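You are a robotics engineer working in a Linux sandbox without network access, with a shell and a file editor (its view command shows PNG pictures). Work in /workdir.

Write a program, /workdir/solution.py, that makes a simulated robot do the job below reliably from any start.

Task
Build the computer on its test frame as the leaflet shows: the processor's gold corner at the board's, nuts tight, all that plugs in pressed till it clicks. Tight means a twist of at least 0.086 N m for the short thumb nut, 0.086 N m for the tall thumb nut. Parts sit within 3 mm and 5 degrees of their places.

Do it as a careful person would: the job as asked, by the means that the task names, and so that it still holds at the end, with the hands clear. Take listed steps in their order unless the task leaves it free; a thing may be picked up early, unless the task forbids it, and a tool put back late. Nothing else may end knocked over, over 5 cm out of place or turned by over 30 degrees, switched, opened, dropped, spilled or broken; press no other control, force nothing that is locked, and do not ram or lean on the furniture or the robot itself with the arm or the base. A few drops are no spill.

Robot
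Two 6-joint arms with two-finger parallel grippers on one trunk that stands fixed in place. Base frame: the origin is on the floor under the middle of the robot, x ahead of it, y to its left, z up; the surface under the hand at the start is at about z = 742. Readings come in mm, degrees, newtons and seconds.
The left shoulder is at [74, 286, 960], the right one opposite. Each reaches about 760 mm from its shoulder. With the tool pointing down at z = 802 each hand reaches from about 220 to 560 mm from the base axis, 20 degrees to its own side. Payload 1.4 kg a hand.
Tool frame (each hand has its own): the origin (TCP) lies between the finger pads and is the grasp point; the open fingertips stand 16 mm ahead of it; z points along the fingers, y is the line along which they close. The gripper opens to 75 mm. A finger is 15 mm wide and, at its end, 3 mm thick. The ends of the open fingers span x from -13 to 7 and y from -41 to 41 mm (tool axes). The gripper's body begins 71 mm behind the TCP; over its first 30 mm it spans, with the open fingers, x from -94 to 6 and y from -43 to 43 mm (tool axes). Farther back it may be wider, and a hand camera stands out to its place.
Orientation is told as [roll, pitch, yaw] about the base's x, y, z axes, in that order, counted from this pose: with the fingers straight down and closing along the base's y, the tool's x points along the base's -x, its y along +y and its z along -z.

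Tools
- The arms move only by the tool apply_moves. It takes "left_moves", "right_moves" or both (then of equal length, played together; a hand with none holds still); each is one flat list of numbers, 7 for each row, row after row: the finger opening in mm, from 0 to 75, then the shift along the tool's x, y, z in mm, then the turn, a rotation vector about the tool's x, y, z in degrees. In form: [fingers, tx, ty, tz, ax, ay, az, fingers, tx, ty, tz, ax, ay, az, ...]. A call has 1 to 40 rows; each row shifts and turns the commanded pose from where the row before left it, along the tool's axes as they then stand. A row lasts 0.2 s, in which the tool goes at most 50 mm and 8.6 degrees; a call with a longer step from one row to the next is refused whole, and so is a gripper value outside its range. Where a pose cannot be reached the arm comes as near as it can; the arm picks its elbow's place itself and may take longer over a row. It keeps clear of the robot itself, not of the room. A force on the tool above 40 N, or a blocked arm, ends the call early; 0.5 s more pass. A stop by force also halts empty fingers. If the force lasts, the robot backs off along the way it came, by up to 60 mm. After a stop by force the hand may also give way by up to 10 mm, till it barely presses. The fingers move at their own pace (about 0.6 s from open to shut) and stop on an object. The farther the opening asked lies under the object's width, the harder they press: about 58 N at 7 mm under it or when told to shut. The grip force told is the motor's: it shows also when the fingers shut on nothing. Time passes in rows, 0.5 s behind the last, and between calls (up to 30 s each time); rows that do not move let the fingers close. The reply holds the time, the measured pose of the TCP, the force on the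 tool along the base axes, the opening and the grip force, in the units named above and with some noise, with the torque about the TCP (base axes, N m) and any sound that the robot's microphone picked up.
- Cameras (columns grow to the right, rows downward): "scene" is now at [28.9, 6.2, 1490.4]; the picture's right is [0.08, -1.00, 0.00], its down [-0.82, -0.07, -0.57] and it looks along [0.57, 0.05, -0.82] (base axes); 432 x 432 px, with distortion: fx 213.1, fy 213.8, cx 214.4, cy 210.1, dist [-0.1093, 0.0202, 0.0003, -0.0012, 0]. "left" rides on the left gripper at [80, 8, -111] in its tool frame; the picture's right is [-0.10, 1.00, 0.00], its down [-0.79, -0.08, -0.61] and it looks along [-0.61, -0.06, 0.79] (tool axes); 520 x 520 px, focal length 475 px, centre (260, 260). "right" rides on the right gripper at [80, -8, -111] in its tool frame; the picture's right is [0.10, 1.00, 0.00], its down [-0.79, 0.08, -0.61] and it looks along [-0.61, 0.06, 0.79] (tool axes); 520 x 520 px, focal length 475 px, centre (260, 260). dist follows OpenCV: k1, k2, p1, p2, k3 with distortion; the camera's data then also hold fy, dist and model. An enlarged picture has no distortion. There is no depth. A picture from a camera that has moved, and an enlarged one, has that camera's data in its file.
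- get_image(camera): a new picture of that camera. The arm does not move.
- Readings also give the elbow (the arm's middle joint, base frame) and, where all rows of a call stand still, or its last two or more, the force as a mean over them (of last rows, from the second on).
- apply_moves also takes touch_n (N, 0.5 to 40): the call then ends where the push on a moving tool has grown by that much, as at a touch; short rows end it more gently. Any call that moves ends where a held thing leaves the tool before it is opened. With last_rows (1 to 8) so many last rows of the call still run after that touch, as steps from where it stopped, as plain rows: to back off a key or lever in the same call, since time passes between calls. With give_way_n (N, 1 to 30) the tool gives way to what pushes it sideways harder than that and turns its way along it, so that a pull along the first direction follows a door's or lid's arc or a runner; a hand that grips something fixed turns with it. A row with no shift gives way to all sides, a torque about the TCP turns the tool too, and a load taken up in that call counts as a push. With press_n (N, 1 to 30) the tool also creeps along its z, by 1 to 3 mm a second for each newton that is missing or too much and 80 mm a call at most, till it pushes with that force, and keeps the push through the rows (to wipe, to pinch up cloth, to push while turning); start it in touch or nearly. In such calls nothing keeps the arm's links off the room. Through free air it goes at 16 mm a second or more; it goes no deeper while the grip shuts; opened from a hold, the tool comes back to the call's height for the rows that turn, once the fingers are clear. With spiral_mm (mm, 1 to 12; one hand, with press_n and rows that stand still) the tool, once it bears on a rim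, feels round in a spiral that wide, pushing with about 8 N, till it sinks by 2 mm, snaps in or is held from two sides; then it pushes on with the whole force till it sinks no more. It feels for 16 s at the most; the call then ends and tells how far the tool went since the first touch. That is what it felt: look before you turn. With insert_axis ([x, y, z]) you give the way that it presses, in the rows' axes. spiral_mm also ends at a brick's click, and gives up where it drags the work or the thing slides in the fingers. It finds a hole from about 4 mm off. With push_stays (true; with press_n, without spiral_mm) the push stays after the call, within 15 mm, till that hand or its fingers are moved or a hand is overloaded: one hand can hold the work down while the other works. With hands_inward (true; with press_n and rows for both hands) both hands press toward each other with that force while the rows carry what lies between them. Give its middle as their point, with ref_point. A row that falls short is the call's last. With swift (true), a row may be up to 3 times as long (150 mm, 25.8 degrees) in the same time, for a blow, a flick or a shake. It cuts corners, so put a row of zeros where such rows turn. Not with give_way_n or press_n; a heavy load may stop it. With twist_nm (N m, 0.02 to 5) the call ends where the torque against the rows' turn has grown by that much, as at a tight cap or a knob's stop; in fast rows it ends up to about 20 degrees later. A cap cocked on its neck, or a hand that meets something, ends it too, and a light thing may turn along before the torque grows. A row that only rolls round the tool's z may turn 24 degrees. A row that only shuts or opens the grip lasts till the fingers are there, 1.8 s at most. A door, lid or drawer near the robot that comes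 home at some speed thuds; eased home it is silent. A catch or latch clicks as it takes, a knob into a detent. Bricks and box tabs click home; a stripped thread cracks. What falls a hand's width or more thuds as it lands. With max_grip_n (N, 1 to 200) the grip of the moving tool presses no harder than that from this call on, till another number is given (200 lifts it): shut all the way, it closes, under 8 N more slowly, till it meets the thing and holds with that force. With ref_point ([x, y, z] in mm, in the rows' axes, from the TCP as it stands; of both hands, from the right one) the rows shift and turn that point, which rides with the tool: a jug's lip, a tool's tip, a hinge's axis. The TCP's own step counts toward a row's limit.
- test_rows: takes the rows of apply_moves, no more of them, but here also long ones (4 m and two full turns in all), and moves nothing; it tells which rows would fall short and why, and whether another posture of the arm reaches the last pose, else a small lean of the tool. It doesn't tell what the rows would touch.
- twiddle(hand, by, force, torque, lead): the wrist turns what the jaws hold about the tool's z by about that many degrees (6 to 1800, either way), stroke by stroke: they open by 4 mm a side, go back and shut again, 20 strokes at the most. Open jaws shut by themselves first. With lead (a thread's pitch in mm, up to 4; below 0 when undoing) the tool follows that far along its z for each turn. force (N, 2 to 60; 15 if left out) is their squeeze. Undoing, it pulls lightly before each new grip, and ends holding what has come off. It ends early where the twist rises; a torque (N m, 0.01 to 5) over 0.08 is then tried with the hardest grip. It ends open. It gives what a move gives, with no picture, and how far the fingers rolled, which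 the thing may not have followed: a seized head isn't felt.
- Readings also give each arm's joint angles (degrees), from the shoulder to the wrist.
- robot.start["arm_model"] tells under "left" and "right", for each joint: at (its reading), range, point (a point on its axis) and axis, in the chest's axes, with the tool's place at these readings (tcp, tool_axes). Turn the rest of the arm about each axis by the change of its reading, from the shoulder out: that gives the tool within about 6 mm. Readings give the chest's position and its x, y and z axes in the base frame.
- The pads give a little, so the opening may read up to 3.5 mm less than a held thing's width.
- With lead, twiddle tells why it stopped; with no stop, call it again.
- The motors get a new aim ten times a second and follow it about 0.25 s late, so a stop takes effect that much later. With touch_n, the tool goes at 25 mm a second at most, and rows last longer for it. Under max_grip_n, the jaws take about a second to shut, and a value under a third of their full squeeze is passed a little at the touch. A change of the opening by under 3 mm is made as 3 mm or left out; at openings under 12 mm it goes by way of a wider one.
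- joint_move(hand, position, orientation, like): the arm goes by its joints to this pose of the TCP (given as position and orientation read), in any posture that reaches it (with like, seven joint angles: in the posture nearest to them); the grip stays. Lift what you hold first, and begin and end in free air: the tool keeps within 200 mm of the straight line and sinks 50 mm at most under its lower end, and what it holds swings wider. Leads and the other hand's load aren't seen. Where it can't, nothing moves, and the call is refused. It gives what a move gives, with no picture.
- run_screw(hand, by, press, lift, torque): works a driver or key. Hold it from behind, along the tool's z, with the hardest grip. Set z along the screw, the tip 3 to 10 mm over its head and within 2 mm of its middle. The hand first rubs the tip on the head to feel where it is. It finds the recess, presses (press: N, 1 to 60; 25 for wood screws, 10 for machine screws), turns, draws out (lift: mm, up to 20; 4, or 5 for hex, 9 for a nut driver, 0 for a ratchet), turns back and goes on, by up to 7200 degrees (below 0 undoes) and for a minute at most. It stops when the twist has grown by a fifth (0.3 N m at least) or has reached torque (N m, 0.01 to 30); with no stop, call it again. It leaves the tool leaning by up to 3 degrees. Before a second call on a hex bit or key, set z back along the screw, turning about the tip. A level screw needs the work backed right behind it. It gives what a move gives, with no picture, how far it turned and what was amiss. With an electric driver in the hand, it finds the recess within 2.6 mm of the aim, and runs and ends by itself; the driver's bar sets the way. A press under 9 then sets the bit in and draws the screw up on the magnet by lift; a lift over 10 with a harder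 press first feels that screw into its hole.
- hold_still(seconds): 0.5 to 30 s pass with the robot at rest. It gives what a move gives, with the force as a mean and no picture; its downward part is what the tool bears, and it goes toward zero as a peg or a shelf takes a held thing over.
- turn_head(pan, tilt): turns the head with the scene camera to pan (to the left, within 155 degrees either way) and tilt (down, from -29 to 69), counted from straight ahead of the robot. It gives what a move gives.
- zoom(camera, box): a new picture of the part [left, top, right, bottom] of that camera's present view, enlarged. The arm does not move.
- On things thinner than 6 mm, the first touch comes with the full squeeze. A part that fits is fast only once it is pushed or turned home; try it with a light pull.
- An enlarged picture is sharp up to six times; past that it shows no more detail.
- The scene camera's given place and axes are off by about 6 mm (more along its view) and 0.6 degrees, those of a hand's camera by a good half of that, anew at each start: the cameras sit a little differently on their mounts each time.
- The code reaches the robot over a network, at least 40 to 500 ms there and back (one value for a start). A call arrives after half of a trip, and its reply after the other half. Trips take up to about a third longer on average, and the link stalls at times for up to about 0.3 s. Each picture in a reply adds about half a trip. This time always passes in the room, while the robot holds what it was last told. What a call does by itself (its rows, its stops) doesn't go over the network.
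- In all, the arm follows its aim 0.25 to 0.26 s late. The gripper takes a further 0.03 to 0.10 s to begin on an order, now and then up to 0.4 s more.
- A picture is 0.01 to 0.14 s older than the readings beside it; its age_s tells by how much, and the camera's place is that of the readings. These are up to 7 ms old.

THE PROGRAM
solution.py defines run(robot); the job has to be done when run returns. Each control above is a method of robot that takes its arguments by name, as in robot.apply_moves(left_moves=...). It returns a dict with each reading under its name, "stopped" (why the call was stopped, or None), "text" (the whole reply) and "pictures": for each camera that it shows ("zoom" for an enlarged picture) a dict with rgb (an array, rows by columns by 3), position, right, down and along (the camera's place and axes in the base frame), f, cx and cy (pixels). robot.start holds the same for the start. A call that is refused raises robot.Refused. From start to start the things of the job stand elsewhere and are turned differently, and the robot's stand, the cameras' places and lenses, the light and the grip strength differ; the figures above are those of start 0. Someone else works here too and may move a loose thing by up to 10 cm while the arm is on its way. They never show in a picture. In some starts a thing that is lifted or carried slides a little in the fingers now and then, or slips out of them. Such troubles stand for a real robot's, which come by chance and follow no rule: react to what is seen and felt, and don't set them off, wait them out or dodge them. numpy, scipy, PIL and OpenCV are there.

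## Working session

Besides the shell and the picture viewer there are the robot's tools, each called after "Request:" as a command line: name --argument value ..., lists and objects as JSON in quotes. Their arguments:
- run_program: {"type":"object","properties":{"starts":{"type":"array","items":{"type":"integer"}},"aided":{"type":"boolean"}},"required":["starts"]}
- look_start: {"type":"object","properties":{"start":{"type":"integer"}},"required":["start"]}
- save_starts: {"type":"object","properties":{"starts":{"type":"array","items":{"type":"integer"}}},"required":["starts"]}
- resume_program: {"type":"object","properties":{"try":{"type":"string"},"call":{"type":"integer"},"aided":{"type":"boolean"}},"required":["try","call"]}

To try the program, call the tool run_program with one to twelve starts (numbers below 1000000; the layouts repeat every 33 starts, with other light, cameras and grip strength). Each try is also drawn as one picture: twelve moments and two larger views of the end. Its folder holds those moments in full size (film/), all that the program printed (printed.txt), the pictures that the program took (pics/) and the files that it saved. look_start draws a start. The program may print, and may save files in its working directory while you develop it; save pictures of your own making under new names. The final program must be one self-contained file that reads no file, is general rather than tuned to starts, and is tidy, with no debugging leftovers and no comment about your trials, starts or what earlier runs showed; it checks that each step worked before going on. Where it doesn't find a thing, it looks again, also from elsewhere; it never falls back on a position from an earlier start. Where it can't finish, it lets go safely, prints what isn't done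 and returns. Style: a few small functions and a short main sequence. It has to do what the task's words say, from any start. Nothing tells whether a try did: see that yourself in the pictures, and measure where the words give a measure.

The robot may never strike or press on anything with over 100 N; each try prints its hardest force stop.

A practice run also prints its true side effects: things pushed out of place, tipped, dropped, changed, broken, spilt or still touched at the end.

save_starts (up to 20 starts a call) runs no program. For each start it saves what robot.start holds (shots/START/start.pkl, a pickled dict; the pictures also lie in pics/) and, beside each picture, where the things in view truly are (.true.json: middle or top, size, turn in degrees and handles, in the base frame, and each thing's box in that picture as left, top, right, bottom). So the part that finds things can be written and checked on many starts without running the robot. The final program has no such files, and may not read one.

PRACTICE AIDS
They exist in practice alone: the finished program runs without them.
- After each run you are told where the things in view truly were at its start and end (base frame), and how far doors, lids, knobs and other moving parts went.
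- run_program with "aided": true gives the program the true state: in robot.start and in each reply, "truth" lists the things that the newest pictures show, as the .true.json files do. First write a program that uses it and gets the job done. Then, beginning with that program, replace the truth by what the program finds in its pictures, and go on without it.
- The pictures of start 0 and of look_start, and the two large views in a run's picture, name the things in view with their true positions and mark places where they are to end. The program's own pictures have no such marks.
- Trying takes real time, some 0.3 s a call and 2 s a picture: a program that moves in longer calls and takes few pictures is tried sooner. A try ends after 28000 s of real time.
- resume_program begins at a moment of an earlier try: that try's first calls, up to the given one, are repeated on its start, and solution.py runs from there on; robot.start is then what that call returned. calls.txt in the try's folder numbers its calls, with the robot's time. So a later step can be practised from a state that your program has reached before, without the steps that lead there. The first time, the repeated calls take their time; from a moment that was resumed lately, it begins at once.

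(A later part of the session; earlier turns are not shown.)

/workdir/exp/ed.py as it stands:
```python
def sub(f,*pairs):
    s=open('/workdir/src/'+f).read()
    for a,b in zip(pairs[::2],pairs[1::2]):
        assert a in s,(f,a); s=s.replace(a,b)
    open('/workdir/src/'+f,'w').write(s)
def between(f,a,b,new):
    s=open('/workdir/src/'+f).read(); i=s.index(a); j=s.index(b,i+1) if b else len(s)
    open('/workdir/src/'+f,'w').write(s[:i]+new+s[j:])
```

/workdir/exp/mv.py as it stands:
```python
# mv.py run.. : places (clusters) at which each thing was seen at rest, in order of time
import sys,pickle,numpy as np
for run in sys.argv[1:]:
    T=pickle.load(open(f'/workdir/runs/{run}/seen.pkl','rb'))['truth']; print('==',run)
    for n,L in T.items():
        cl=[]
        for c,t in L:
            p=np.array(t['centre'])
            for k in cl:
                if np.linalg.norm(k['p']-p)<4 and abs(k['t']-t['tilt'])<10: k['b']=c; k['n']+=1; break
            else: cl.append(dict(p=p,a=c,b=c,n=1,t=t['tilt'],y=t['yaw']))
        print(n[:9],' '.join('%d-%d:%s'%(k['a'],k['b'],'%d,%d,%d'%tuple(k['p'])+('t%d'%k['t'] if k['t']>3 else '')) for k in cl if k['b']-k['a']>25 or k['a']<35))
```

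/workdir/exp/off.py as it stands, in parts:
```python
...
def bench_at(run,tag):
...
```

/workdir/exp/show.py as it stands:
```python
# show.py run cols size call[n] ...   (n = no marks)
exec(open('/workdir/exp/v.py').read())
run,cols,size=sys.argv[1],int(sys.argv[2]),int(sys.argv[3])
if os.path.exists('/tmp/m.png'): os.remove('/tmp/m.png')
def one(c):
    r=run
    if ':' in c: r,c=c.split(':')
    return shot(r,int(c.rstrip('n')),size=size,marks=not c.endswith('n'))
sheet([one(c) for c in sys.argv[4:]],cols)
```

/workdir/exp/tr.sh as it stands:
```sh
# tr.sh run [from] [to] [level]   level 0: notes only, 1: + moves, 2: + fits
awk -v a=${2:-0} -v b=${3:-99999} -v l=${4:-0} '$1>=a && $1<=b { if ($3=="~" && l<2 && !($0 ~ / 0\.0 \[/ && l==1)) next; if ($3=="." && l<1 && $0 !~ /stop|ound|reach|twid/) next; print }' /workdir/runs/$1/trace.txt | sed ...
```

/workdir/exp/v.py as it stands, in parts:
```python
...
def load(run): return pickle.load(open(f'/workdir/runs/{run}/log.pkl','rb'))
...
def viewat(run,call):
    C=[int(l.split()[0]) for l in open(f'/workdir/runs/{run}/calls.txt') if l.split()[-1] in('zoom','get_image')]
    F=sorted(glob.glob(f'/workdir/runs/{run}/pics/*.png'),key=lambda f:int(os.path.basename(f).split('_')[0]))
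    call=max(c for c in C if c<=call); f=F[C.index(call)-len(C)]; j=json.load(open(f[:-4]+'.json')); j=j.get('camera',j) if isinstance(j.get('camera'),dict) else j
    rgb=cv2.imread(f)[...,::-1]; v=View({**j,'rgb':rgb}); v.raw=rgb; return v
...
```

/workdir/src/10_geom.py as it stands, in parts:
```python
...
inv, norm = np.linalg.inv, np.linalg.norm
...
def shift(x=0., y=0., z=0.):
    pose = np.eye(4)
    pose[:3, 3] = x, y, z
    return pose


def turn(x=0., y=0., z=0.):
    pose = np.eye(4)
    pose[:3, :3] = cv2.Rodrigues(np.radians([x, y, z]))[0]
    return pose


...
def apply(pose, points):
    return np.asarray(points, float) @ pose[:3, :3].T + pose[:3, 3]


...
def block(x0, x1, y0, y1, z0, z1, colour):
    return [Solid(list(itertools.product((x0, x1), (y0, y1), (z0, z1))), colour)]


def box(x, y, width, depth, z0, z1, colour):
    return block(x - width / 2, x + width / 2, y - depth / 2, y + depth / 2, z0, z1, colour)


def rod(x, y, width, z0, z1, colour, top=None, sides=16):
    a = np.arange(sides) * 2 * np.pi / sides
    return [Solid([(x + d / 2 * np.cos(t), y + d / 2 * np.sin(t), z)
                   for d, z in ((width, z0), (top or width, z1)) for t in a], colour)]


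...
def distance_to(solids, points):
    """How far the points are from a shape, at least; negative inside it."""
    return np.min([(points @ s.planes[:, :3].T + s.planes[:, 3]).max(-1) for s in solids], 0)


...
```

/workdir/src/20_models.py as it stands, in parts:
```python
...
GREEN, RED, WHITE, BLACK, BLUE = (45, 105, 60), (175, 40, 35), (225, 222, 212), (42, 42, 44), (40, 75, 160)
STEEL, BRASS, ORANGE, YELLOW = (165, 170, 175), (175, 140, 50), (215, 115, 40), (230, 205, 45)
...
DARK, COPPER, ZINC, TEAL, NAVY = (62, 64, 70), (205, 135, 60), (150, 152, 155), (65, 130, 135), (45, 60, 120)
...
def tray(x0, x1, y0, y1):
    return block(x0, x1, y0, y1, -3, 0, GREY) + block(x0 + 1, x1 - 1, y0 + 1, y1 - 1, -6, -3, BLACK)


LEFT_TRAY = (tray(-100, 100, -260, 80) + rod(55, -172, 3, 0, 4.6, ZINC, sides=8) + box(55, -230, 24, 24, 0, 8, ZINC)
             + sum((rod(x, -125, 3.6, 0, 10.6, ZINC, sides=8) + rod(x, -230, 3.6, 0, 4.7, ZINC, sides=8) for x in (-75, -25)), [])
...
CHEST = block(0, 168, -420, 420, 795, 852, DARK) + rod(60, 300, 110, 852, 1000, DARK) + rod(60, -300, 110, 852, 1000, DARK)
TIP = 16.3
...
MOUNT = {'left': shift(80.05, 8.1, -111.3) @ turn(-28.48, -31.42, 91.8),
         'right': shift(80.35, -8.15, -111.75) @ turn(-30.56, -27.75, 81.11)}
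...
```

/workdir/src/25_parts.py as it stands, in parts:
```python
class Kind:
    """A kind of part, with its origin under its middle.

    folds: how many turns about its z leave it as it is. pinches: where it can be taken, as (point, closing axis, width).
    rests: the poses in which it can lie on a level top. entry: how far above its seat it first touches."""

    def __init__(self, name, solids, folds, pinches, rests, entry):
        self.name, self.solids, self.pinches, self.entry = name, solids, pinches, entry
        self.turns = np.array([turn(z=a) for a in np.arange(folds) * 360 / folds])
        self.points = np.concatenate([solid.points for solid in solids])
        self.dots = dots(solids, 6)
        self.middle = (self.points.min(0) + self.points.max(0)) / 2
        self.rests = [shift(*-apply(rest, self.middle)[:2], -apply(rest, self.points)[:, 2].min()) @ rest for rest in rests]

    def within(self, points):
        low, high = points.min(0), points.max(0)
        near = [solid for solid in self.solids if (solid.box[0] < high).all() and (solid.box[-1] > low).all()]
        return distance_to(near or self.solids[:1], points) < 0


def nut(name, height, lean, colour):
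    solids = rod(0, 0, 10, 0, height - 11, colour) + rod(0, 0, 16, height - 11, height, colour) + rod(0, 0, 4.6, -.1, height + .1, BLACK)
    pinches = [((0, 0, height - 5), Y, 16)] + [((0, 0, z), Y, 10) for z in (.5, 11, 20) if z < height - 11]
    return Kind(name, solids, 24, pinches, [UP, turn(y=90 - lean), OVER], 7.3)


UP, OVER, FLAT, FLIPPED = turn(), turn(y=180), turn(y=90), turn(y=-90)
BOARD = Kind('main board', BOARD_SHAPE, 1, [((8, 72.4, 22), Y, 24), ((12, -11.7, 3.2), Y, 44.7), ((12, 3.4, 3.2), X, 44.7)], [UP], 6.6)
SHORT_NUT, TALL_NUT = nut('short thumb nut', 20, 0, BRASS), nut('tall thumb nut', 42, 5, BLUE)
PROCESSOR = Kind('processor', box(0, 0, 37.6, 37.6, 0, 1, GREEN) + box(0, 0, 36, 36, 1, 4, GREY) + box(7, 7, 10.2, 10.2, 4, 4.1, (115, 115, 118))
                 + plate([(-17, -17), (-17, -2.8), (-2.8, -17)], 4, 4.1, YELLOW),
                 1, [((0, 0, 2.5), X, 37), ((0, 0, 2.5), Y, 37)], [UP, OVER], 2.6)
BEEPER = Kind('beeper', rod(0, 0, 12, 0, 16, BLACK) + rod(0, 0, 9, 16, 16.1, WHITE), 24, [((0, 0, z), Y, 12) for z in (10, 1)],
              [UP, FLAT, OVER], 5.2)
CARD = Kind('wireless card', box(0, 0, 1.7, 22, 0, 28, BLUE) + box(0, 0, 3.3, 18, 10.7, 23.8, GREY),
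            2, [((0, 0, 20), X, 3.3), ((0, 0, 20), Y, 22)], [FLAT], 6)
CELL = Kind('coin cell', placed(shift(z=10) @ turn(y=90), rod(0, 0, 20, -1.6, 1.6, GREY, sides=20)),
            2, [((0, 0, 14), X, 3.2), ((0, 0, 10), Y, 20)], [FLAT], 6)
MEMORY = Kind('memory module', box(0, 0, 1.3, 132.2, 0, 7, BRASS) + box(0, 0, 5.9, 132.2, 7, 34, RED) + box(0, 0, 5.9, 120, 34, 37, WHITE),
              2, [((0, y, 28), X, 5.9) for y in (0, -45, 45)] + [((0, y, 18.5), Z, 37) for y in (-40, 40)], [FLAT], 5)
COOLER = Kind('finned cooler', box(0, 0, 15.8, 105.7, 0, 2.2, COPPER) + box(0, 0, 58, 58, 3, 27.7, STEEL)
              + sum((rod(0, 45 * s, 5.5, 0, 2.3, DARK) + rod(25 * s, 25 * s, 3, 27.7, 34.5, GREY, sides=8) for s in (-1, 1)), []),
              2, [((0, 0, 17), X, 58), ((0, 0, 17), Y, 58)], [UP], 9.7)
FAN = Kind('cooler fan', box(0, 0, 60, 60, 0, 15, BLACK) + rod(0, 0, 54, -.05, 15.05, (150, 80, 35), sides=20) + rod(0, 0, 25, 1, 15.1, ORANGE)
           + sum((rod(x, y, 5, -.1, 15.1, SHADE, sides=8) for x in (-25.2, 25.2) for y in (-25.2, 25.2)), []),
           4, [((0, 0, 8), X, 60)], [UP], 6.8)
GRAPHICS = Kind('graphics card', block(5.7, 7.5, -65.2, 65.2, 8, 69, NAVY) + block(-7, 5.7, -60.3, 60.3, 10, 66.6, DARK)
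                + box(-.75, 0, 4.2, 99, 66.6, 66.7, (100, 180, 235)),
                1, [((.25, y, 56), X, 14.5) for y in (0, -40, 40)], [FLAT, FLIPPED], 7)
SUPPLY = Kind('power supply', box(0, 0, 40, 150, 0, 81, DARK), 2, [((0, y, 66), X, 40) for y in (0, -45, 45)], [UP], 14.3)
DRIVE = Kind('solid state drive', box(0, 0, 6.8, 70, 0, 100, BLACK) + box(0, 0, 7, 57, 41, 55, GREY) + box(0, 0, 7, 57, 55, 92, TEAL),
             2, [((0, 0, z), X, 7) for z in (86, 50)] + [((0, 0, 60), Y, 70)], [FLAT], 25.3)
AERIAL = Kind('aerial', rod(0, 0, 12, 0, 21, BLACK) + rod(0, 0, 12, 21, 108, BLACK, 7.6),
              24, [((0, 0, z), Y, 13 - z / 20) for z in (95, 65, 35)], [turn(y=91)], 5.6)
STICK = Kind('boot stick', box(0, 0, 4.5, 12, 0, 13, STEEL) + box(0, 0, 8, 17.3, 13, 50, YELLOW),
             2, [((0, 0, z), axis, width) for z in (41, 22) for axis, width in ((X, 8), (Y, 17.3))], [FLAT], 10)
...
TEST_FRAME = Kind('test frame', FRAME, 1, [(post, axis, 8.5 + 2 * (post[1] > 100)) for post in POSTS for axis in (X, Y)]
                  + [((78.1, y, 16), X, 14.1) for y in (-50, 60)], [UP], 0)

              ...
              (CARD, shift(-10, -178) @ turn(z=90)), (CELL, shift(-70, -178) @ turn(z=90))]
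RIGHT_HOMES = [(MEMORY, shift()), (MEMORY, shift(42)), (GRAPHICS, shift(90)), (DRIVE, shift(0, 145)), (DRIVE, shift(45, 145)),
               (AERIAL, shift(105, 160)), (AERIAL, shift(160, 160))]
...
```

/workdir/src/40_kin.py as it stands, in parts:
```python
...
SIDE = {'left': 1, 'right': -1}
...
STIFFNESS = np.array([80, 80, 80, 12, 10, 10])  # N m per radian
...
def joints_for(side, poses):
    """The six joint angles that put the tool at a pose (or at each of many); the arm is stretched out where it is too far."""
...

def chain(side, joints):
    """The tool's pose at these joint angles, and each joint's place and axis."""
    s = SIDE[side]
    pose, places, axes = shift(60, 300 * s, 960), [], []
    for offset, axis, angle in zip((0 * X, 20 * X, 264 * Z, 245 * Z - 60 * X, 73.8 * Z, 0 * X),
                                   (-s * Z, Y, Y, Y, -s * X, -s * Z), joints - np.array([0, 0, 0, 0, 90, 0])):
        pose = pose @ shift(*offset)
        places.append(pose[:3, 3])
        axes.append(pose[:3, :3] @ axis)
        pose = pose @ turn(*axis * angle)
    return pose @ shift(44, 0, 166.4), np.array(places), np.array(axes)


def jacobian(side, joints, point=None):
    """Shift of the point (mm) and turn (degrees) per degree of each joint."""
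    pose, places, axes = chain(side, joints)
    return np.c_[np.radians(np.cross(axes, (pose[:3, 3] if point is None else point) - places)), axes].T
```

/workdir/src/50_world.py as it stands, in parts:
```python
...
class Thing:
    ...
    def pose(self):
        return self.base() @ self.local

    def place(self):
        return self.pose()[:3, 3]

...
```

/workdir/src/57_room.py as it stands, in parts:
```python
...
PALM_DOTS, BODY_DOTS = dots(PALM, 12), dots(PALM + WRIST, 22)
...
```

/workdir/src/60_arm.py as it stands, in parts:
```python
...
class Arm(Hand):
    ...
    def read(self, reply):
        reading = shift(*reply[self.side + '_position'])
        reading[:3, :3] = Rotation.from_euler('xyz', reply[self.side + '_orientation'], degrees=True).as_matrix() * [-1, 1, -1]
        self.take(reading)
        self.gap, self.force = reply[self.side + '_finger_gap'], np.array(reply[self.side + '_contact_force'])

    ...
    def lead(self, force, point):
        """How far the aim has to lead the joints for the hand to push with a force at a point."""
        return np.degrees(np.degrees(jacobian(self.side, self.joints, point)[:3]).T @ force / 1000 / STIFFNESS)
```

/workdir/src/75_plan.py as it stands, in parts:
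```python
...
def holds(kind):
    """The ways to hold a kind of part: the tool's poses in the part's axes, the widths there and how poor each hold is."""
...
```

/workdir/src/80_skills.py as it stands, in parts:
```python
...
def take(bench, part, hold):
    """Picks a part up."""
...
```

```bash
cd /workdir; W=190 bash exp/tr.sh 021_start9 2003 2020 9 | cut -c1-170; echo; W=170 bash exp/tr.sh 021_start0 392 402 9 | cut -c1-150;  echo; W=170 bash exp/tr.sh 021_start0 1146 1156 9 | cut -c1-150; python exp/mv.py 021_start9 | grep -i "aerial\|solid\|cooler" | cut -c1-400
```

```text
2003 t4288  l n38 p[152.6 515.8 997.8] F[1.8 1.5 1.1] g19.1
2004 t4294  r n31 p[664.5 -301 898.7] F[-2.4 0 0.5] g18.2
2006 t4294 ~ 2006 aerial 0.46 [-2.4 0.6 1.6 0.6 -0.5 -0.2] 0.1s
2007 t4296  r n2 p[664.6 -303.2 874.6] F[3.5 -0.5 2.1] g18.2
2008 t4296 ~ 2008 aerial 0.51 [-0.2 -2.2 -0.1 0 -0.4 -0.1] 0.1s
2009 t4297  r n2 p[663.7 -303.2 850.4] F[-1.6 0.6 3.7] g18.2
2010 t4297 ~ 2010 aerial 0.57 [-1.3 -1.6 -0.4 -0.2 0.1 -0.2] 0.1s
2011 t4298  r n1 p[662.7 -301.6 848.1] F[5.1 -0.6 0.3] g18.2
2012 t4299  r n1 p[662.5 -302.8 847.7] F[2.9 1.1 2.1] g18.2
2013 t4300  r n1 p[662.4 -301.9 847.8] F[0.3 -0.4 1.5] g18.2
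2013 t4300 grasp off [-1.5 -0.4 -1.7 0 0 0.1]
2014 t4301  r n1 p[662.6 -301.7 847.9] F[0.5 0.1 -0.4] g6.6
2015 t4302  r n4 p[660.8 -302.1 890.3] F[-1 0.3 -2.1] g6.6
2015 t4302 sag [1.7 -0.1 2.2 0 -0.1 -0] [42.5 0.9 87.9 -0.2 -15.2 0.9]
2016 t4306  r n23 p[639.4 -66.9 893.4] F[1.2 0.1 0] g0.0 heard: thud stopped in row 12 (right hand): the held thing left the tool; the commanded pose is now the measured 
2016 t4306 TROUBLE stopped in row 12 (right hand): the held thing left the tool; the commanded pose is now the measured one
2017 t4307  l n1 p[152.6 515.6 997.7] F[0 -0.5 0.3] g31.0
2018 t4308  r n1 p[639.2 -66.5 893.2] F[0 0.7 -0.2] g14.9
2019 t4309  r n3 p[641.2 -66.4 932.1] F[-2.2 -1.9 -1.6] g14.9
2020 t4316  r n34 p[149.6 -520.7 1001.1] F[1 -1.1 0.4] g14.9

392 t982  l n7 p[359.6 25.9 799.1] F[-1.1 2.6 0.3] g8.0
392 t982 stroke 6 [8 4.4 4.9]
393 t983  l n1 p[352.9 28.3 798.4] F[0.6 -0.1 1] g27.2
394 t985  l n8 p[347.3 26.4 800.1] F[2.9 -2.5 -0.1] g27.2
395 t986  l n1 p[347.2 27.2 799.4] F[-0.1 0.1 0.9] g27.2
396 t987  l n1 p[347.2 27.2 799.4] F[0.1 0.3 0.9] g27.2
397 t988  l n1 p[347.1 27.2 799.4] F[0.1 -0.8 0.3] g27.2
398 t989  l n1 p[351.2 25.2 800.3] F[-0.1 0.7 0.6] g14.7
399 t990  l n6 p[348.5 27 801.6] F[-0.9 -0.3 -0.4] g0.0 stopped in row 2 (left hand): the held thing left the tool; the commanded pose is now the meas
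399 t990 TROUBLE stopped in row 2 (left hand): the held thing left the tool; the commanded pose is now the measured one
400 t992  l n1 p[348.4 26.9 801.5] F[0.4 -0.6 -1] g15.0
401 t993  l n3 p[341.3 36.1 841.6] F[-0.4 0.9 -0.8] g15.0
402 t994  r n1 p[149.3 -519.5 1001.9] F[-0.2 0 -0.3] g74.9
402 t994 tighten 1.47 left 25

1146 t2185  l n10 p[467 61.8 824.6] F[1 -1.1 -0.1] g13.8
1146 t2185 stroke 8 [5.1 3.9 0.2]
1147 t2186  l n1 p[467.7 60.9 824.7] F[-1 1 0.2] g26.9
1148 t2188  l n10 p[467.4 63 824.6] F[-7.6 3.7 -0.3] g26.9
1149 t2189  l n1 p[466.9 62.2 824.7] F[1.1 0.5 -1] g26.9
1150 t2190  l n1 p[466.9 62.2 824.7] F[1.4 0.7 -2] g26.9
1151 t2191  l n1 p[466.9 62.2 824.8] F[0.8 0 -0.1] g26.9
1152 t2192  l n1 p[462.9 64.6 824.7] F[-4.5 1.9 0.6] g13.8
1153 t2195  l n10 p[473.4 63.6 825.5] F[0.6 -0.5 0.1] g0.0 stopped in row 10 (left hand): the held thing left the tool; the commanded pose is now the 
1153 t2195 TROUBLE stopped in row 10 (left hand): the held thing left the tool; the commanded pose is now the measured one
1154 t2197  l n1 p[473.3 64 825.5] F[-2.2 1.3 -1.1] g15.0
1155 t2198  l n3 p[468.9 65.3 861.3] F[-9.8 4.1 -1.9] g15.0
1156 t2199  r n1 p[149 -520 1001.6] F[0.9 -0.2 -0.1] g74.6
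1156 t2199 tighten 4.59 left 9
solid sta 1-2046:670,-193,798 1-1944:670,-238,798 1961-2355:392,-45,801 2047-2086:621,-127,798 2087-2125:624,-130,798 2126-2215:636,-145,798 2216-2315:642,-142,798 2316-2355:658,-203,798
aerial 1-2014:685,-298,802 11-2046:685,-353,802 2016-2045:694,-287,753t91 2047-2125:672,-280,802 2072-2355:529,176,817 2126-2315:677,-299,802
cooler fa 1-28:339,-110,749 29-29:339,-110,794 30-32:372,-205,788 33-33:370,-206,766 34-1482:371,-205,756 1512-2355:412,50,777
```

```bash
cd /workdir; rm -f /tmp/m.png; python exp/show.py 021_start0 4 330 1507n 1508n 1510n 1511n 021_start9:1549n 021_start9:1552n 021_start4:621n 021_start4:624n
```

```text
(no output)
```

View /tmp/m.png

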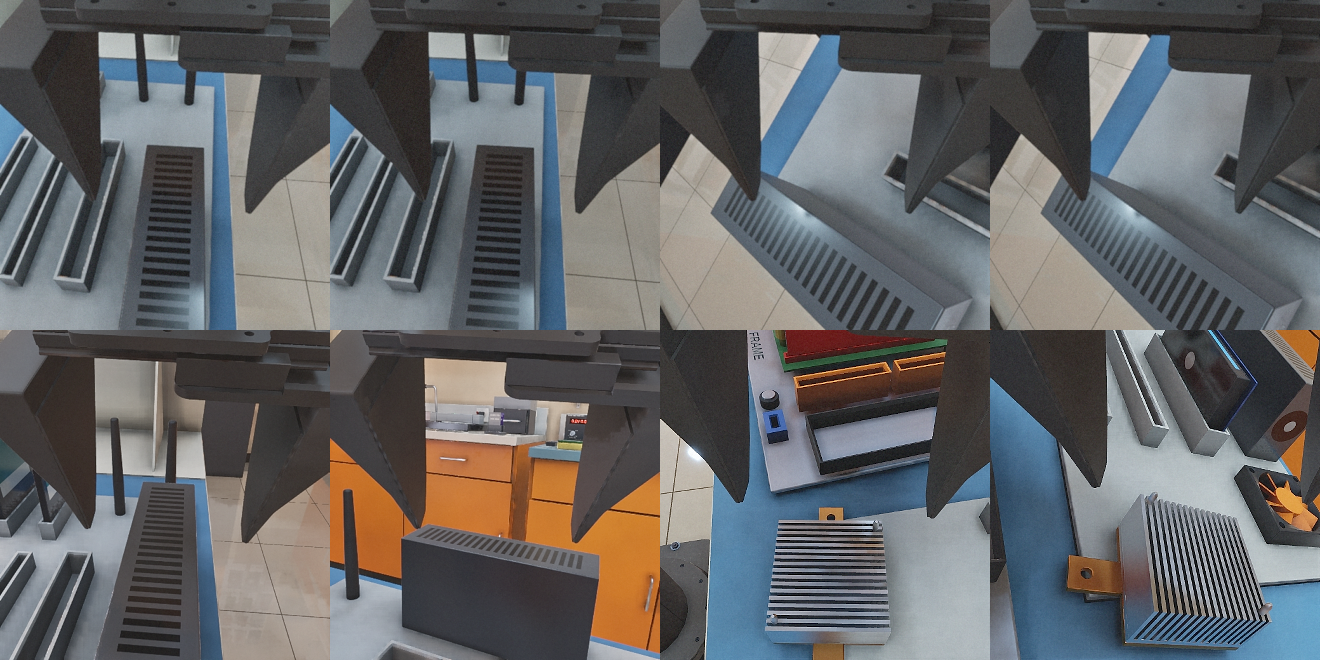

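```bash
cd /workdir; W=400 bash exp/tr.sh 021_start4 1638 1648 9 | cut -c1-330; W=400 bash exp/tr.sh 021_start0 1922 1936 9 | cut -c1-170; python - <<'E'
exec(open('/workdir/exp/off.py').read())
for run in ('021_start0','021_start9'):
  for tag in (1,3,9,12,17):
    b=bench_at(run,tag); print(run,tag,[ (jacobian(a.side,a.joints)@a.bias).round(1) for a in b.arms])
E
```

```text
1638 t3470 ~ 1638 main board 0.43 [-0.1 0 -0.1 0 0 0] 0.3s
1638 t3470 ~ 1638 frame 0.36 [0 0.1 0 0 0 0] 0.3s
1638 t3470 ~ 1638 left tray None [0 0 0 0 0 -0] 0.0s
1638 t3470 ~ 1638 boot stick 0.56 [0.9 0.1 0 0.1 0.1 0] 0.0s
1639 t3470 ~ 1639 main board 0.41 [0.2 -0.3 0.1 0 0 -0.1] 0.1s
1639 t3470 ~ 1639 frame 0.37 [0.3 -0.1 0.1 0 0 0] 0.3s
1639 t3470 ~ 1639 right tray 0.54 [0 0 0 0 0 0] 0.0s
1639 t3470 ~ 1639 boot stick 0.37 [0 0.5 0.2 0.5 0 0] 0.1s
1639 t3470 off [-1.3 1.6 14.9 0.1 1 0.3]
1640 t3473  l n6 p[340 -88.3 810.5] F[-1.7 4.5 1.6] g17.3
1640 t3473 pecked [-0.6 -0.9 6 -0.1 0.2 -0]
1641 t3473 ~ 1641 main board 0.35 [-0.2 0 0.1 0 0 0] 0.3s
1641 t3473 ~ 1641 frame 0.0 [0 0 0 0 0 -0] 0.3s
1641 t3473 ~ 1641 left tray None [0 0 0 0 0 0] 0.0s
1641 t3473 ~ 1641 boot stick 0.47 [1.2 0.2 0.3 0 -0.4 -0.1] 0.1s
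1642 t3473 ~ 1642 frame 0.34 [-0.1 -0.3 -0.5 0 0 -0] 0.3s
1642 t3473 ~ 1642 right tray 0.4 [0 0.2 -0.1 0 0 0] 0.1s
1642 t3473 ~ 1642 boot stick 0.35 [-0.1 0 0.2 0 0 -0] 0.1s
1642 t3473 off [0 0.4 6.5 0.3 0.2 -0.1]
1643 t3476  l n4 p[340.7 -87.9 807.4] F[-0.5 2.2 6.5] g17.0
1643 t3476 pressed 5 [-1 0.3 2.9 0.1 0.1 0.1] [-0.5 2.2 6.5]
1644 t3477  l n4 p[339.4 -88.3 805.2] F[1.5 -0.8 10.9] g17.0
1644 t3477 pressed 10 [-0.7 -1.2 0.7 -0.1 0.1 0.2] [1.5 -0.8 10.9]
1645 t3478  l n4 p[339 -88.2 804.7] F[-0.5 2.5 8.7] g17.0 left hand out of reach, approached as far as the arm can: row 2 (row 2: the arm would meet the robot's body; short by 7.0 mm and 1.0 degrees)
1645 t3478 TROUBLE a pose was out of reach
1646 t3479  l n3 p[339.4 -88 804.5] F[0.4 1 11.2] g17.0 left hand out of reach, approached as far as the arm can: row 1 (row 1: the arm would meet the robot's body; short by 17.0 mm and 1.0 degrees)
1646 t3479 TROUBLE a pose was out of reach
1647 t3480  l n3 p[339.4 -88 804.5] F[0.4 0.8 11.3] g17.0 left hand out of reach, approached as far as the arm can: row 1 (row 1: the arm would meet the robot's body; short by 17.0 mm and 1.0 degrees)
1647 t3480 TROUBLE a pose was out of reach
1648 t3480  l n3 p[339.4 -87.9 804.6] F[-1.3 3 9.8] g17.0 left hand out of reach, approached as far as the arm can: row 1 (row 1: the arm would meet the robot's body; short by 16.0 mm and 1.0 degrees)
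1648 t3480 TROUBLE a pose was out of reach
1648 t3480 FAILED 17 a pose was out of reach
1922 t3854 ~ 1922 main board 0.39 [0 0 0 0 0 -0] 0.3s
1922 t3854 ~ 1922 frame 0.0 [0 0 0 0 0 -0] 0.2s
1922 t3854 ~ 1922 left tray 0.96 [0 0 0 0 0 -0] 0.0s
1922 t3854 ~ 1922 right tray 0.66 [0 -0.1 0 0 0 0] 0.0s
1922 t3854 ~ 1922 aerial 0.61 [-3.5 4.4 2.2 0.4 0.5 -0.2] 0.1s
1923 t3854 ~ 1923 left tray 0.68 [0.9 0.4 1.2 0.1 -0.1 -0.1] 0.1s
1923 t3854 ~ 1923 aerial 0.69 [-0.9 -2.4 -1.6 -0.5 -0.2 -0.2] 0.1s
1923 t3854 off [0.2 -1 6.4 -0.5 -0.3 -0.3]
1924 t3857  r n6 p[513.5 172.6 866.4] F[-9.7 -9.7 2.3] g7.4
1924 t3857 pecked [0.1 0.5 3.8 0 -0.1 0.2]
1925 t3857 ~ 1925 main board 0.41 [0.4 -1.9 -0.3 0.1 0.3 0.2] 0.3s
1925 t3857 ~ 1925 frame 0.0 [0 0 0 0 0 -0] 0.2s
1925 t3857 ~ 1925 left tray 0.94 [0.7 -1.3 0.2 0 -0.4 -0.1] 0.0s
1925 t3857 ~ 1925 right tray 0.65 [-0.5 -0.2 0.3 -0.1 0.1 -0.1] 0.0s
1925 t3857 ~ 1925 aerial 0.56 [0.4 0.5 0.7 0 -0.1 -0.3] 0.1s
1926 t3857 ~ 1926 left tray 0.54 [-1.2 0.1 -0.6 0 0.1 0.1] 0.0s
1926 t3857 ~ 1926 aerial 0.63 [-0.1 -0.3 0 -0.1 0 -0.1] 0.0s
1926 t3857 off [-2 1.6 5.2 0.1 -0.2 -0.3]
1927 t3860  r n7 p[513.4 173.6 866.3] F[6.8 7.2 2.7] g7.4
1927 t3860 pecked [-2.5 1.5 3.9 0.4 0.6 0.2]
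1928 t3860 ~ 1928 main board 0.39 [0.3 0 -0.3 0 0 0] 0.2s
1928 t3860 ~ 1928 frame 0.0 [0 0 0 0 0 0] 0.2s
1928 t3860 ~ 1928 left tray 0.96 [0 -0.1 0 0 0 -0] 0.0s
1928 t3860 ~ 1928 right tray 0.6 [0 -0.1 -0.1 0 0 0] 0.0s
1928 t3860 ~ 1928 aerial 0.51 [-0.6 -0.2 0.1 -0.3 0.3 -0.2] 0.1s
1929 t3860 ~ 1929 left tray 0.77 [3.9 -1.9 -1.4 -0.1 -0.3 -0.3] 0.2s
1929 t3860 ~ 1929 aerial 0.69 [-0.2 0.1 0.1 0.1 0.1 -0] 0.0s
1929 t3860 off [0.7 -5.7 0.1 -1.2 -0.2 0.1]
1930 t3862  r n4 p[508.6 172 861.4] F[-0.3 0.2 6] g7.4
1930 t3862 pressed 5 [0.5 -6.1 -1.2 -1.2 -0.2 0.1] [-0.3 0.2 6]
1931 t3864  r n4 p[508.4 172.3 860] F[-0.7 0.1 9.8] g7.4
1931 t3864 pressed 10 [0.5 -6.3 -2.6 -1.2 -0.4 0.2] [-0.7 0.1 9.8]
1932 t3865  r n4 p[507.7 170.8 857.3] F[-2.1 -1.1 14.2] g7.4
1932 t3865 pressed 15 [2.7 -7.4 -5.4 -1.4 -0.9 0.3] [-2.1 -1.1 14.2]
1933 t3867  r n4 p[508.7 172.7 853] F[3.3 3 17.9] g7.4
1933 t3867 pressed 20 [0.2 -5.6 -9.6 -0.9 -0.5 0.3] [3.3 3 17.9]
1934 t3869  r n4 p[519 186.5 872.6] F[-5.4 -5.5 0.8] g7.4 stops so far: 1 stopped in row 4 (right hand): the arm was blocked; the commanded pose is now the measured one
1934 t3869 TROUBLE stopped in row 4 (right hand): the arm was blocked; the commanded pose is now the measured one
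1935 t3870  l n1 p[415.1 351.4 915.8] F[-0.4 -0.2 0.1] g74.9 stops so far: 1
1936 t3871  r n3 p[507.5 168.7 881.4] F[-10.6 -8.4 -1.3] g7.4 stops so far: 1
021_start0 1 [array([ 1.9,  0.1,  1. ,  0.2, -0.5,  0. ]), array([-0.9,  0.5,  0.3,  0.1, -0.3,  0.1])]
021_start0 3 [array([ 0.2, -0.7,  1. ,  0.2,  0.1, -0. ]), array([ 0.8, -0.7,  1.2,  0.3,  0.1, -0.2])]
021_start0 9 [array([-1.2, -0.7, -1. , -0.1,  0.2, -0.2]), array([ 1. ,  1. ,  3.6,  0.3,  0. , -0.4])]
021_start0 12 [array([ 0.1,  0.2,  0.9,  0.1, -0.2, -0.6]), array([-0.9,  3. , -0. ,  0.3,  0.2, -0.5])]
021_start0 17 [array([ 1. ,  0.1, -3.1,  0.5,  0.1, -0.7]), array([ 3.3, -1.5,  0.9, -0. ,  0.6, -0.3])]
021_start9 1 [array([ 0.9, -2. ,  2.5, -0.3, -0.1,  0.1]), array([ 1. ,  0.9,  0.3,  0.1, -0.3,  0. ])]
021_start9 3 [array([ 0.9, -0.2,  1.7, -0.1, -0.2, -0.1]), array([ 1.4, -1.8, -0.2,  0.4,  0.1,  0.1])]
021_start9 9 [array([-2.7,  1.2,  1.3,  0.2, -0.3, -0.2]), array([-0.9, -0.4,  1.6,  0.1, -0.3,  0.3])]
021_start9 12 [array([ 0. , -0.5,  2.4, -0.1,  0.1,  0.1]), array([-0.9,  0.8,  3.6,  0.2,  0.2,  0.3])]
021_start9 17 [array([-3.1, -0.6, -2.4,  0.5, -0.2, -0.4]), array([ 1.1,  0.4, -3. , -0.1, -0.3, -0.4])]
```

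```bash
cd /workdir; for s in 0 4 7 9; do awk '/STEP/{step=$5} /snap/{s=1} /pressed/{if(s){printf "%s:%s ",step,$4; s=0} else if ($4>=25) printf "(%s %s %s) ",step,$4,$NF} /pecked/{if(s){printf "%s:peck ",step; s=0}}' runs/021_start$s/trace.txt; echo; done; grep -B3 blocked runs/021_start*/trace.txt | cut -c1-200 | grep -v "~" | head -12
python - <<'E'
exec(open('/workdir/exp/off.py').read())
for run,call,side in (('021_start4',1642,'left'),('021_start0',1929,'right')):
    b=bench_at(run,17); v=viewat(run,call); a=b.arms[side=='right']; a.take(v.told@inv(MOUNT[side])); print(a.joints, a.place(), a.pose()[:3,2], a.pose()[:3,0])
    pt=apply(a.pose(),TIP*Z)*[1,1,0]+[0,0,760]
    for F in (0,10,12,15,20,25,30):
        q=a.joints+a.lead(-F*Z,pt); P,pl,ax=chain(side,q)
        print(F,q-a.joints,P[:3,3],'wrist',pl[4],pl[3],'chest',distance_to(CHEST,apply(P,BODY_DOTS)).min().round(), distance_to(CHEST,np.linspace(pl[2],pl[3],9)).min().round(),distance_to(CHEST,pl[3:5]).round())
E
```

```text
(beeper 25 ]) (beeper 30 28.1]) wireless:10 coin:peck (coin 25 22.9]) (coin 30 27.3]) memory:20 memory:20 (finned 25 21.5]) (finned 30 25.4]) cooler:20 (graphics 25 22.8]) (graphics 30 ]) solid:5 solid:15 boot:15 
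beeper:10 wireless:15 (coin 25 21.4]) (coin 30 26.3]) memory:20 memory:20 (finned 25 22.5]) (finned 30 27.5]) cooler:20 (graphics 25 21.7]) (graphics 30 26.9]) (solid 25 29.6]) (solid 30 35.6]) solid:15 
beeper:5 (wireless 25 23.5]) (wireless 30 26.1]) 
beeper:10 wireless:10 coin:15 memory:20 memory:20 (cooler 25 15.4]) (cooler 30 ]) (graphics 25 23.7]) (graphics 30 26.9]) solid:10 boot:20 aerial:15 
runs/021_start0/trace.txt-1932 t3865   pressed 15 [ 2.7 -7.4 -5.4 -1.4 -0.9  0.3] [-2.1 -1.1 14.2]
runs/021_start0/trace.txt-1933 t3867    . apply r n4 p[508.7 172.7 853. ] F[ 3.3  3.  17.9] g7.4 right joints allow a turn about the tool's z of: [120.0, -110.0]
runs/021_start0/trace.txt-1933 t3867   pressed 20 [ 0.2 -5.6 -9.6 -0.9 -0.5  0.3] [ 3.3  3.  17.9]
runs/021_start0/trace.txt:1934 t3869    . apply r n4 p[519.  186.5 872.6] F[-5.4 -5.5  0.8] g7.4 right joints allow a turn about the tool's z of: [120.0, -110.0] stops so far: 1 stopped in row 4 (righ
runs/021_start0/trace.txt:1934 t3869 TROUBLE stopped in row 4 (right hand): the arm was blocked; the commanded pose is now the measured one
[ 60.08  42.91  84.46  35.06 114.77  63.55] [338.3  -90.26 810.75] [ 0.49  0.04 -0.87] [-0.87 -0.08 -0.49]
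0 [0. 0. 0. 0. 0. 0.] [ 331.32 -103.5   816.27] wrist [286.   -92.77 981.97] [ 274.89  -73.46 1052.33] chest 22.0 153.0 [200. 130.]
10 [ 0.    3.3   2.01  2.37 -2.94  0.19] [308.24 -80.83 778.03] wrist [281.45 -84.87 948.01] [ 275.13  -73.89 1020.71] chest 4.0 156.0 [169. 113.]
12 [ 0.    3.96  2.41  2.85 -3.53  0.23] [303.4  -75.93 770.99] wrist [280.37 -83.   941.42] [ 275.03  -73.71 1014.43] chest 0.0 158.0 [162. 112.]
15 [ 0.    4.95  3.02  3.56 -4.41  0.28] [296.02 -68.37 760.82] wrist [278.65 -80.01 931.67] [ 274.78  -73.27 1005.05] chest -5.0 153.0 [153. 111.]
20 [ 0.    6.6   4.02  4.74 -5.88  0.38] [283.42 -55.29 744.94] wrist [275.53 -74.58 915.79] [274.11 -72.12 989.54] chest -13.0 138.0 [138. 108.]
25 [ 0.    8.25  5.03  5.93 -7.35  0.47] [270.5  -41.67 730.42] wrist [272.09 -68.61 900.41] [273.14 -70.43 974.18] chest -21.0 122.0 [122. 104.]
30 [ 0.    9.9   6.03  7.12 -8.82  0.56] [257.31 -27.59 717.29] wrist [268.36 -62.12 885.55] [271.87 -68.22 959.01] chest -27.0 107.0 [107. 100.]
[45.15 58.29 57.35 14.77 85.34 -4.01] [504.23 168.08 864.16] [ 0.5   0.62 -0.61] [-0.4  -0.45 -0.79]
0 [0. 0. 0. 0. 0. 0.] [507.97 165.09 857.93] wrist [446.25  88.22 999.01] [ 406.61   48.38 1046.85] chest 223.0 186.0 [239. 278.]
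10 [ 0.    4.57  2.96  7.95  0.61 -0.2 ] [470.86 125.05 773.28] wrist [436.8   78.71 935.51] [407.61  49.38 996.61] chest 191.0 177.0 [240. 269.]
12 [ 0.    5.48  3.55  9.55  0.74 -0.24] [462.26 115.85 758.3 ] wrist [434.15  76.05 923.37] [407.33  49.1  986.62] chest 184.0 177.0 [239. 266.]
15 [ 0.    6.85  4.44 11.93  0.92 -0.3 ] [448.72 101.43 737.13] wrist [429.74  71.62 905.58] [406.62  48.38 971.71] chest 174.0 169.0 [239. 262.]
20 [ 0.    9.14  5.92 15.91  1.23 -0.41] [424.74  75.95 705.51] wrist [421.28  63.11 877.12] [404.65  46.41 947.05] chest 158.0 157.0 [237. 253.]
25 [ 0.   11.42  7.4  19.89  1.53 -0.51] [399.33  49.05 678.63] wrist [411.56  53.34 850.26] [401.73  43.47 922.73] chest 142.0 151.0 [234. 244.]
30 [ 0.   13.71  8.88 23.86  1.84 -0.61] [372.95  21.16 656.61] wrist [400.72  42.45 825.14] [397.87  39.59 898.82] chest 126.0 138.0 [230. 233.]
```

```bash
cd /workdir; cp -r src /workdir/exp/src_v1; cat exp/ed.py; python - <<'E'
import json,glob,numpy as np
np.set_printoptions(linewidth=200)
for s in range(20):
    out={}
    for n in('scene','left','right'):
        for t in json.load(open(f'/workdir/shots/{s}/pics/000_{n}.true.json'))['things']:
            l=out.setdefault(t['name'],[])
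            if not any(np.linalg.norm(np.array(t['centre'])-u['centre'])<3 for u in l): l.append(t)
    print(s,' '.join('%s:%d,%d,%d/%d'%(n.split()[0][:5] if n!='cooler fan' else 'fan',*t['centre'],t['tilt']) for n in ('short thumb nut','tall thumb nut','beeper','finned cooler','cooler fan','power supply') for t in out.get(n,[])))
print(set(out))
E
```

```text
def sub(f,*pairs):
    s=open('/workdir/src/'+f).read()
    for a,b in zip(pairs[::2],pairs[1::2]):
        assert a in s,(f,a); s=s.replace(a,b)
    open('/workdir/src/'+f,'w').write(s)
def between(f,a,b,new):
    s=open('/workdir/src/'+f).read(); i=s.index(a); j=s.index(b,i+1) if b else len(s)
    open('/workdir/src/'+f,'w').write(s[:i]+new+s[j:])
0 tall:427,414,752/95 tall:386,284,754/85 beepe:614,121,748/90 finne:246,104,759/0 fan:298,-266,755/0 power:370,-347,788/0
1 tall:391,364,752/74 tall:360,242,754/85 finne:271,-232,765/0 fan:284,-365,755/0 power:468,-351,788/0
2 short:223,408,756/90 tall:304,390,769/0 tall:305,309,755/84 finne:207,-175,765/0 fan:188,-359,754/7 power:390,-354,788/0
3 short:267,270,750/90 short:273,151,750/90 tall:362,288,755/84 tall:401,194,755/84 finne:305,-438,765/0 fan:340,-113,749/0 power:490,-454,788/0
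4 short:346,404,750/90 short:322,272,750/90 tall:511,365,769/0 tall:492,292,755/84 finne:372,-214,765/0 power:561,-352,788/0
5 short:276,286,750/90 short:338,207,756/90 tall:377,324,748/85 tall:456,247,754/85 finne:332,-324,765/0 power:509,-436,788/0
6 short:228,289,750/90 short:274,186,755/90 tall:374,321,748/85 tall:360,215,754/85 finne:233,-257,763/6 fan:290,-448,755/0 power:486,-448,788/0
7 short:363,346,755/90 tall:402,392,753/73 tall:467,325,754/85 finne:316,-231,765/0 fan:335,-346,755/0 power:485,-353,788/0
8 short:368,351,756/90 short:280,273,749/90 tall:462,346,755/84 tall:428,293,755/84 finne:385,-286,765/0 power:505,-387,788/0
9 short:379,361,756/90 short:328,318,750/90 tall:404,419,748/85 tall:500,341,755/84 finne:358,-304,765/0 fan:339,-110,749/0 power:540,-354,788/0
10 short:373,515,755/90 short:337,432,750/90 tall:454,541,752/96 tall:480,457,754/85 finne:358,134,759/0 power:540,-204,788/0
11 short:316,323,750/90 short:318,235,750/90 tall:475,364,755/84 tall:444,228,755/84 finne:359,-239,765/0 power:570,-404,788/0
12 short:371,371,750/90 short:282,330,750/90 tall:425,358,748/85 tall:418,204,755/84 finne:281,-229,759/0 fan:458,-150,749/0 power:523,-371,788/0
13 short:224,353,750/90 short:234,231,750/90 tall:373,377,748/85 tall:374,268,755/84 finne:269,-246,765/0 fan:446,-184,749/0 power:440,-404,788/0
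14 short:325,360,756/90 short:336,315,756/90 tall:455,348,769/0 tall:467,259,755/84 finne:387,-238,765/0 power:540,-354,788/0
15 short:281,331,750/90 short:377,308,756/90 tall:433,385,755/84 tall:451,310,755/84 finne:337,-238,765/0 fan:288,-97,749/0 power:496,-360,788/0
16 short:231,356,750/90 short:234,310,750/90 tall:422,425,748/85 tall:377,287,754/85 finne:283,-257,765/0 power:440,-354,788/0
17 short:327,467,750/90 tall:468,457,752/97 tall:493,353,754/85 finne:385,-304,765/0 fan:378,-23,749/0 power:540,-304,788/0
18 short:236,370,750/90 tall:341,364,748/85 tall:331,278,755/84 finne:216,-233,765/0 fan:214,-350,755/0 power:388,-394,788/0
19 short:338,300,752/103 short:320,60,750/90 tall:435,314,751/95 tall:451,224,769/0 finne:312,-289,765/0 power:490,-454,788/0
{'test frame', 'power supply', 'solid state drive', 'memory module', 'aerial', 'finned cooler', 'graphics card', 'short thumb nut', 'main board', 'processor', 'tall thumb nut'}
```

```bash
cd /workdir; python - <<'E'
exec(open('exp/ed.py').read())
sub('20_models.py',"LEFT_TRAY = (tray(-100, 100, -260, 80) + rod(55, -172, 3, 0, 4.6, ZINC, sides=8) + box(55, -230, 24, 24, 0, 8, ZINC)",
"LEFT_TRAY = (tray(-100, 100, -260, 90) + box(-55, 0, 10, 140, 0, 14, ZINC) + box(55, 0, 10, 140, 0, 14, ZINC)\n             + rod(55, -172, 3, 0, 4.6, ZINC, sides=8) + box(55, -230, 24, 24, 0, 8, ZINC)")
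sub('25_parts.py','''    rests: the poses in which it can lie on a level top. entry: how far above its seat it first touches."""

    def __init__(self, name, solids, folds, pinches, rests, entry):
        self.name, self.solids, self.pinches, self.entry = name, solids, pinches, entry
''','''    rests: the poses in which it can lie on a level top. entry: how far above its seat it first touches.
    clicks: whether it plugs in. twins: the turns after which only its colours tell that it has been turned."""

    def __init__(self, name, solids, folds, pinches, rests, entry, clicks=True, twins=()):
        self.name, self.solids, self.pinches, self.entry, self.clicks, self.twins = name, solids, pinches, entry, clicks, twins
''',
"        self.middle = (self.points.min(0) + self.points.max(0)) / 2\n","        self.middle, self.size = (self.points.min(0) + self.points.max(0)) / 2, norm(np.ptp(self.points, axis=0))\n",
"[UP, turn(y=90 - lean), OVER], 7.3)","[UP, turn(y=90 - lean), OVER], 7.3, False)",
"((12, 3.4, 3.2), X, 44.7)], [UP], 6.6)","((12, 3.4, 3.2), X, 44.7)],\n             [UP], 6.6, False)",
"1, [((0, 0, 2.5), X, 37), ((0, 0, 2.5), Y, 37)], [UP, OVER], 2.6)","1, [((0, 0, z), axis, 37) for z in (.7, 2.5) for axis in (X, Y)], [UP, OVER], 2.6, False, [turn(z=a) for a in (90, 180, 270)])",
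'''rod(0, 0, 9, 16, 16.1, WHITE), 24, [((0, 0, z), Y, 12) for z in (10, 1)],
              [UP, FLAT, OVER], 5.2)''','''rod(0, 0, 9, 16, 16.1, WHITE), 24, [((0, 0, z), Y, 12) for z in (10, 1)],
              [UP, FLAT, OVER], 5.2, twins=[shift(z=16) @ OVER])''',
"((0, 0, 17), Y, 58)], [UP], 9.7)","((0, 0, 17), Y, 58)], [UP], 9.7, False)",
'''block(5.7, 7.5, -65.2, 65.2, 8, 69, NAVY) + block(-7, 5.7, -60.3, 60.3, 10, 66.6, DARK)
                + box(-.75, 0, 4.2, 99, 66.6, 66.7, (100, 180, 235)),
                1, [((.25, y, 56), X, 14.5) for y in (0, -40, 40)], [FLAT, FLIPPED], 7)''',
'''box(0, 0, 1.8, 130.4, 8, 69, NAVY) + block(-13.6, -.9, -60.3, 60.3, 10, 66.6, DARK)
                + box(0, 0, 1.7, 84, 0, 8, BRASS) + box(-7.35, 0, 4.2, 99, 66.6, 66.7, (100, 180, 235)),
                1, [((-6.35, y, 56), X, 14.5) for y in (0, -40, 40)] + [((-6.35, y, 38.5), Z, 60) for y in (-53, 53)], [FLAT, FLIPPED], 7)''',
"(GRAPHICS, shift(90))","(GRAPHICS, shift(96.6))",
"for y in (-50, 60)], [UP], 0)","for y in (-50, 60)], [UP], 0, False)")
between('40_kin.py','def chain(',None,'''def chain(side, joints):
    """The tool's pose at these joint angles (or at each set of many), and each joint's place and axis."""
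    s, angles = SIDE[side], np.moveaxis(np.radians(joints - np.array([0, 0, 0, 0, 90, 0])), -1, 0)[..., None, None]
    pose, places, axes = shift(60, 300 * s, 960) + 0 * angles[0], [], []
    for offset, axis, angle in zip((0 * X, 20 * X, 264 * Z, 245 * Z - 60 * X, 73.8 * Z, 0 * X), (-s * Z, Y, Y, Y, -s * X, -s * Z), angles):
        (x, y, z), pose = axis, pose @ shift(*offset)
        places.append(pose[..., :3, 3])
        axes.append(pose[..., :3, :3] @ axis)
        skew = np.array([[0, -z, y, 0], [z, 0, -x, 0], [-y, x, 0, 0], [0, 0, 0, 0]])
        pose = pose @ (np.eye(4) + np.sin(angle) * skew + (1 - np.cos(angle)) * (skew @ skew))
    return pose @ shift(44, 0, 166.4), np.stack(places, -2), np.stack(axes, -2)


def jacobian(side, joints):
    """Shift (mm) and turn (degrees) of the tool per degree of each joint."""
    pose, places, axes = chain(side, joints)
    return np.c_[np.radians(np.cross(axes, pose[:3, 3] - places)), axes].T


def lead(side, joints, force, point):
    """By how many degrees the commanded joints have to lead the joints for the hand to push with a force at a point."""
    _, places, axes = chain(side, joints)
    return np.degrees(np.cross(axes, point - places) @ force / 1000 / STIFFNESS)
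''')
E
python - <<'E'
exec(open('/workdir/exp/v.py').read())
q=np.array([45.15,58.29,57.35,14.77,85.34,-4.01]); print(chain('right',q)[0], lead('right',q,-25*Z,np.array([512,178,760.])))
print(chain('right',np.array([q,q+1]))[0].shape, joints_for('right',chain('right',q)[0]))
import timeit; print(timeit.timeit(lambda: chain('right',q),number=300)/300)
for k in (PROCESSOR,GRAPHICS,BEEPER,SHORT_NUT,TALL_NUT,AERIAL,MEMORY,DRIVE,SUPPLY,CARD,CELL,STICK,COOLER,FAN,BOARD):
    t=time.time(); T,w,p=holds(k); print(k.name,len(T),'%.1fs'%(time.time()-t),'size %.0f'%k.size)
T,w,p=holds(PROCESSOR)
for i in np.argsort(p)[:40:4]: print(apply(T[i],TIP*Z),T[i][:3,2],p[i])
E
```

```text
[[ -0.4   -0.78   0.48 507.93]
 [ -0.5    0.63   0.6  165.1 ]
 [ -0.76  -0.    -0.65 857.9 ]
 [  0.     0.     0.     1.  ]] [ 0.   11.42  7.4  19.84  1.55 -0.53]
(2, 4, 4) [45.15 58.3  57.33 14.78 85.34 -4.01]
8.641202999569942e-05
processor 1904 0.6s size 53
graphics card 1160 0.4s size 148
beeper 1386 0.3s size 23
short thumb nut 942 0.4s size 30
tall thumb nut 2194 0.7s size 48
aerial 1830 0.4s size 109
memory module 1533 0.4s size 137
solid state drive 1100 0.3s size 122
power supply 702 0.2s size 175
wireless card 798 0.2s size 36
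coin cell 810 0.2s size 28
boot stick 1700 0.4s size 54
finned cooler 490 0.1s size 125
cooler fan 250 0.1s size 86
main board 298 0.8s size 243
[ 0.    3.28 -1.59] [ 0.    0.82 -0.57] 0.5177060698714269
[-3.28  0.   -1.59] [-0.82  0.   -0.57] 0.5177060698714269
[-3.46  0.   -1.3 ] [-0.87  0.   -0.5 ] 0.5186524262080442
[ 0.   -3.46 -1.3 ] [ 0.   -0.87 -0.5 ] 0.5186524262080442
[0.  0.  4.5] [0. 0. 1.] 0.5261904761904762
[-6.06  0.   -2.8 ] [-0.87  0.   -0.5 ] 0.5282012182164592
[-6.06  0.    6.  ] [-0.87  0.    0.5 ] 0.5357813092024538
[ 0.   -6.06 -1.  ] [ 0.   -0.87 -0.5 ] 0.5390689049184832
[-6.06  0.   -1.  ] [-0.87  0.   -0.5 ] 0.5390689049184832
[ 0.   -5.73 -3.32] [ 0.   -0.82 -0.57] 0.5391453749923186
```

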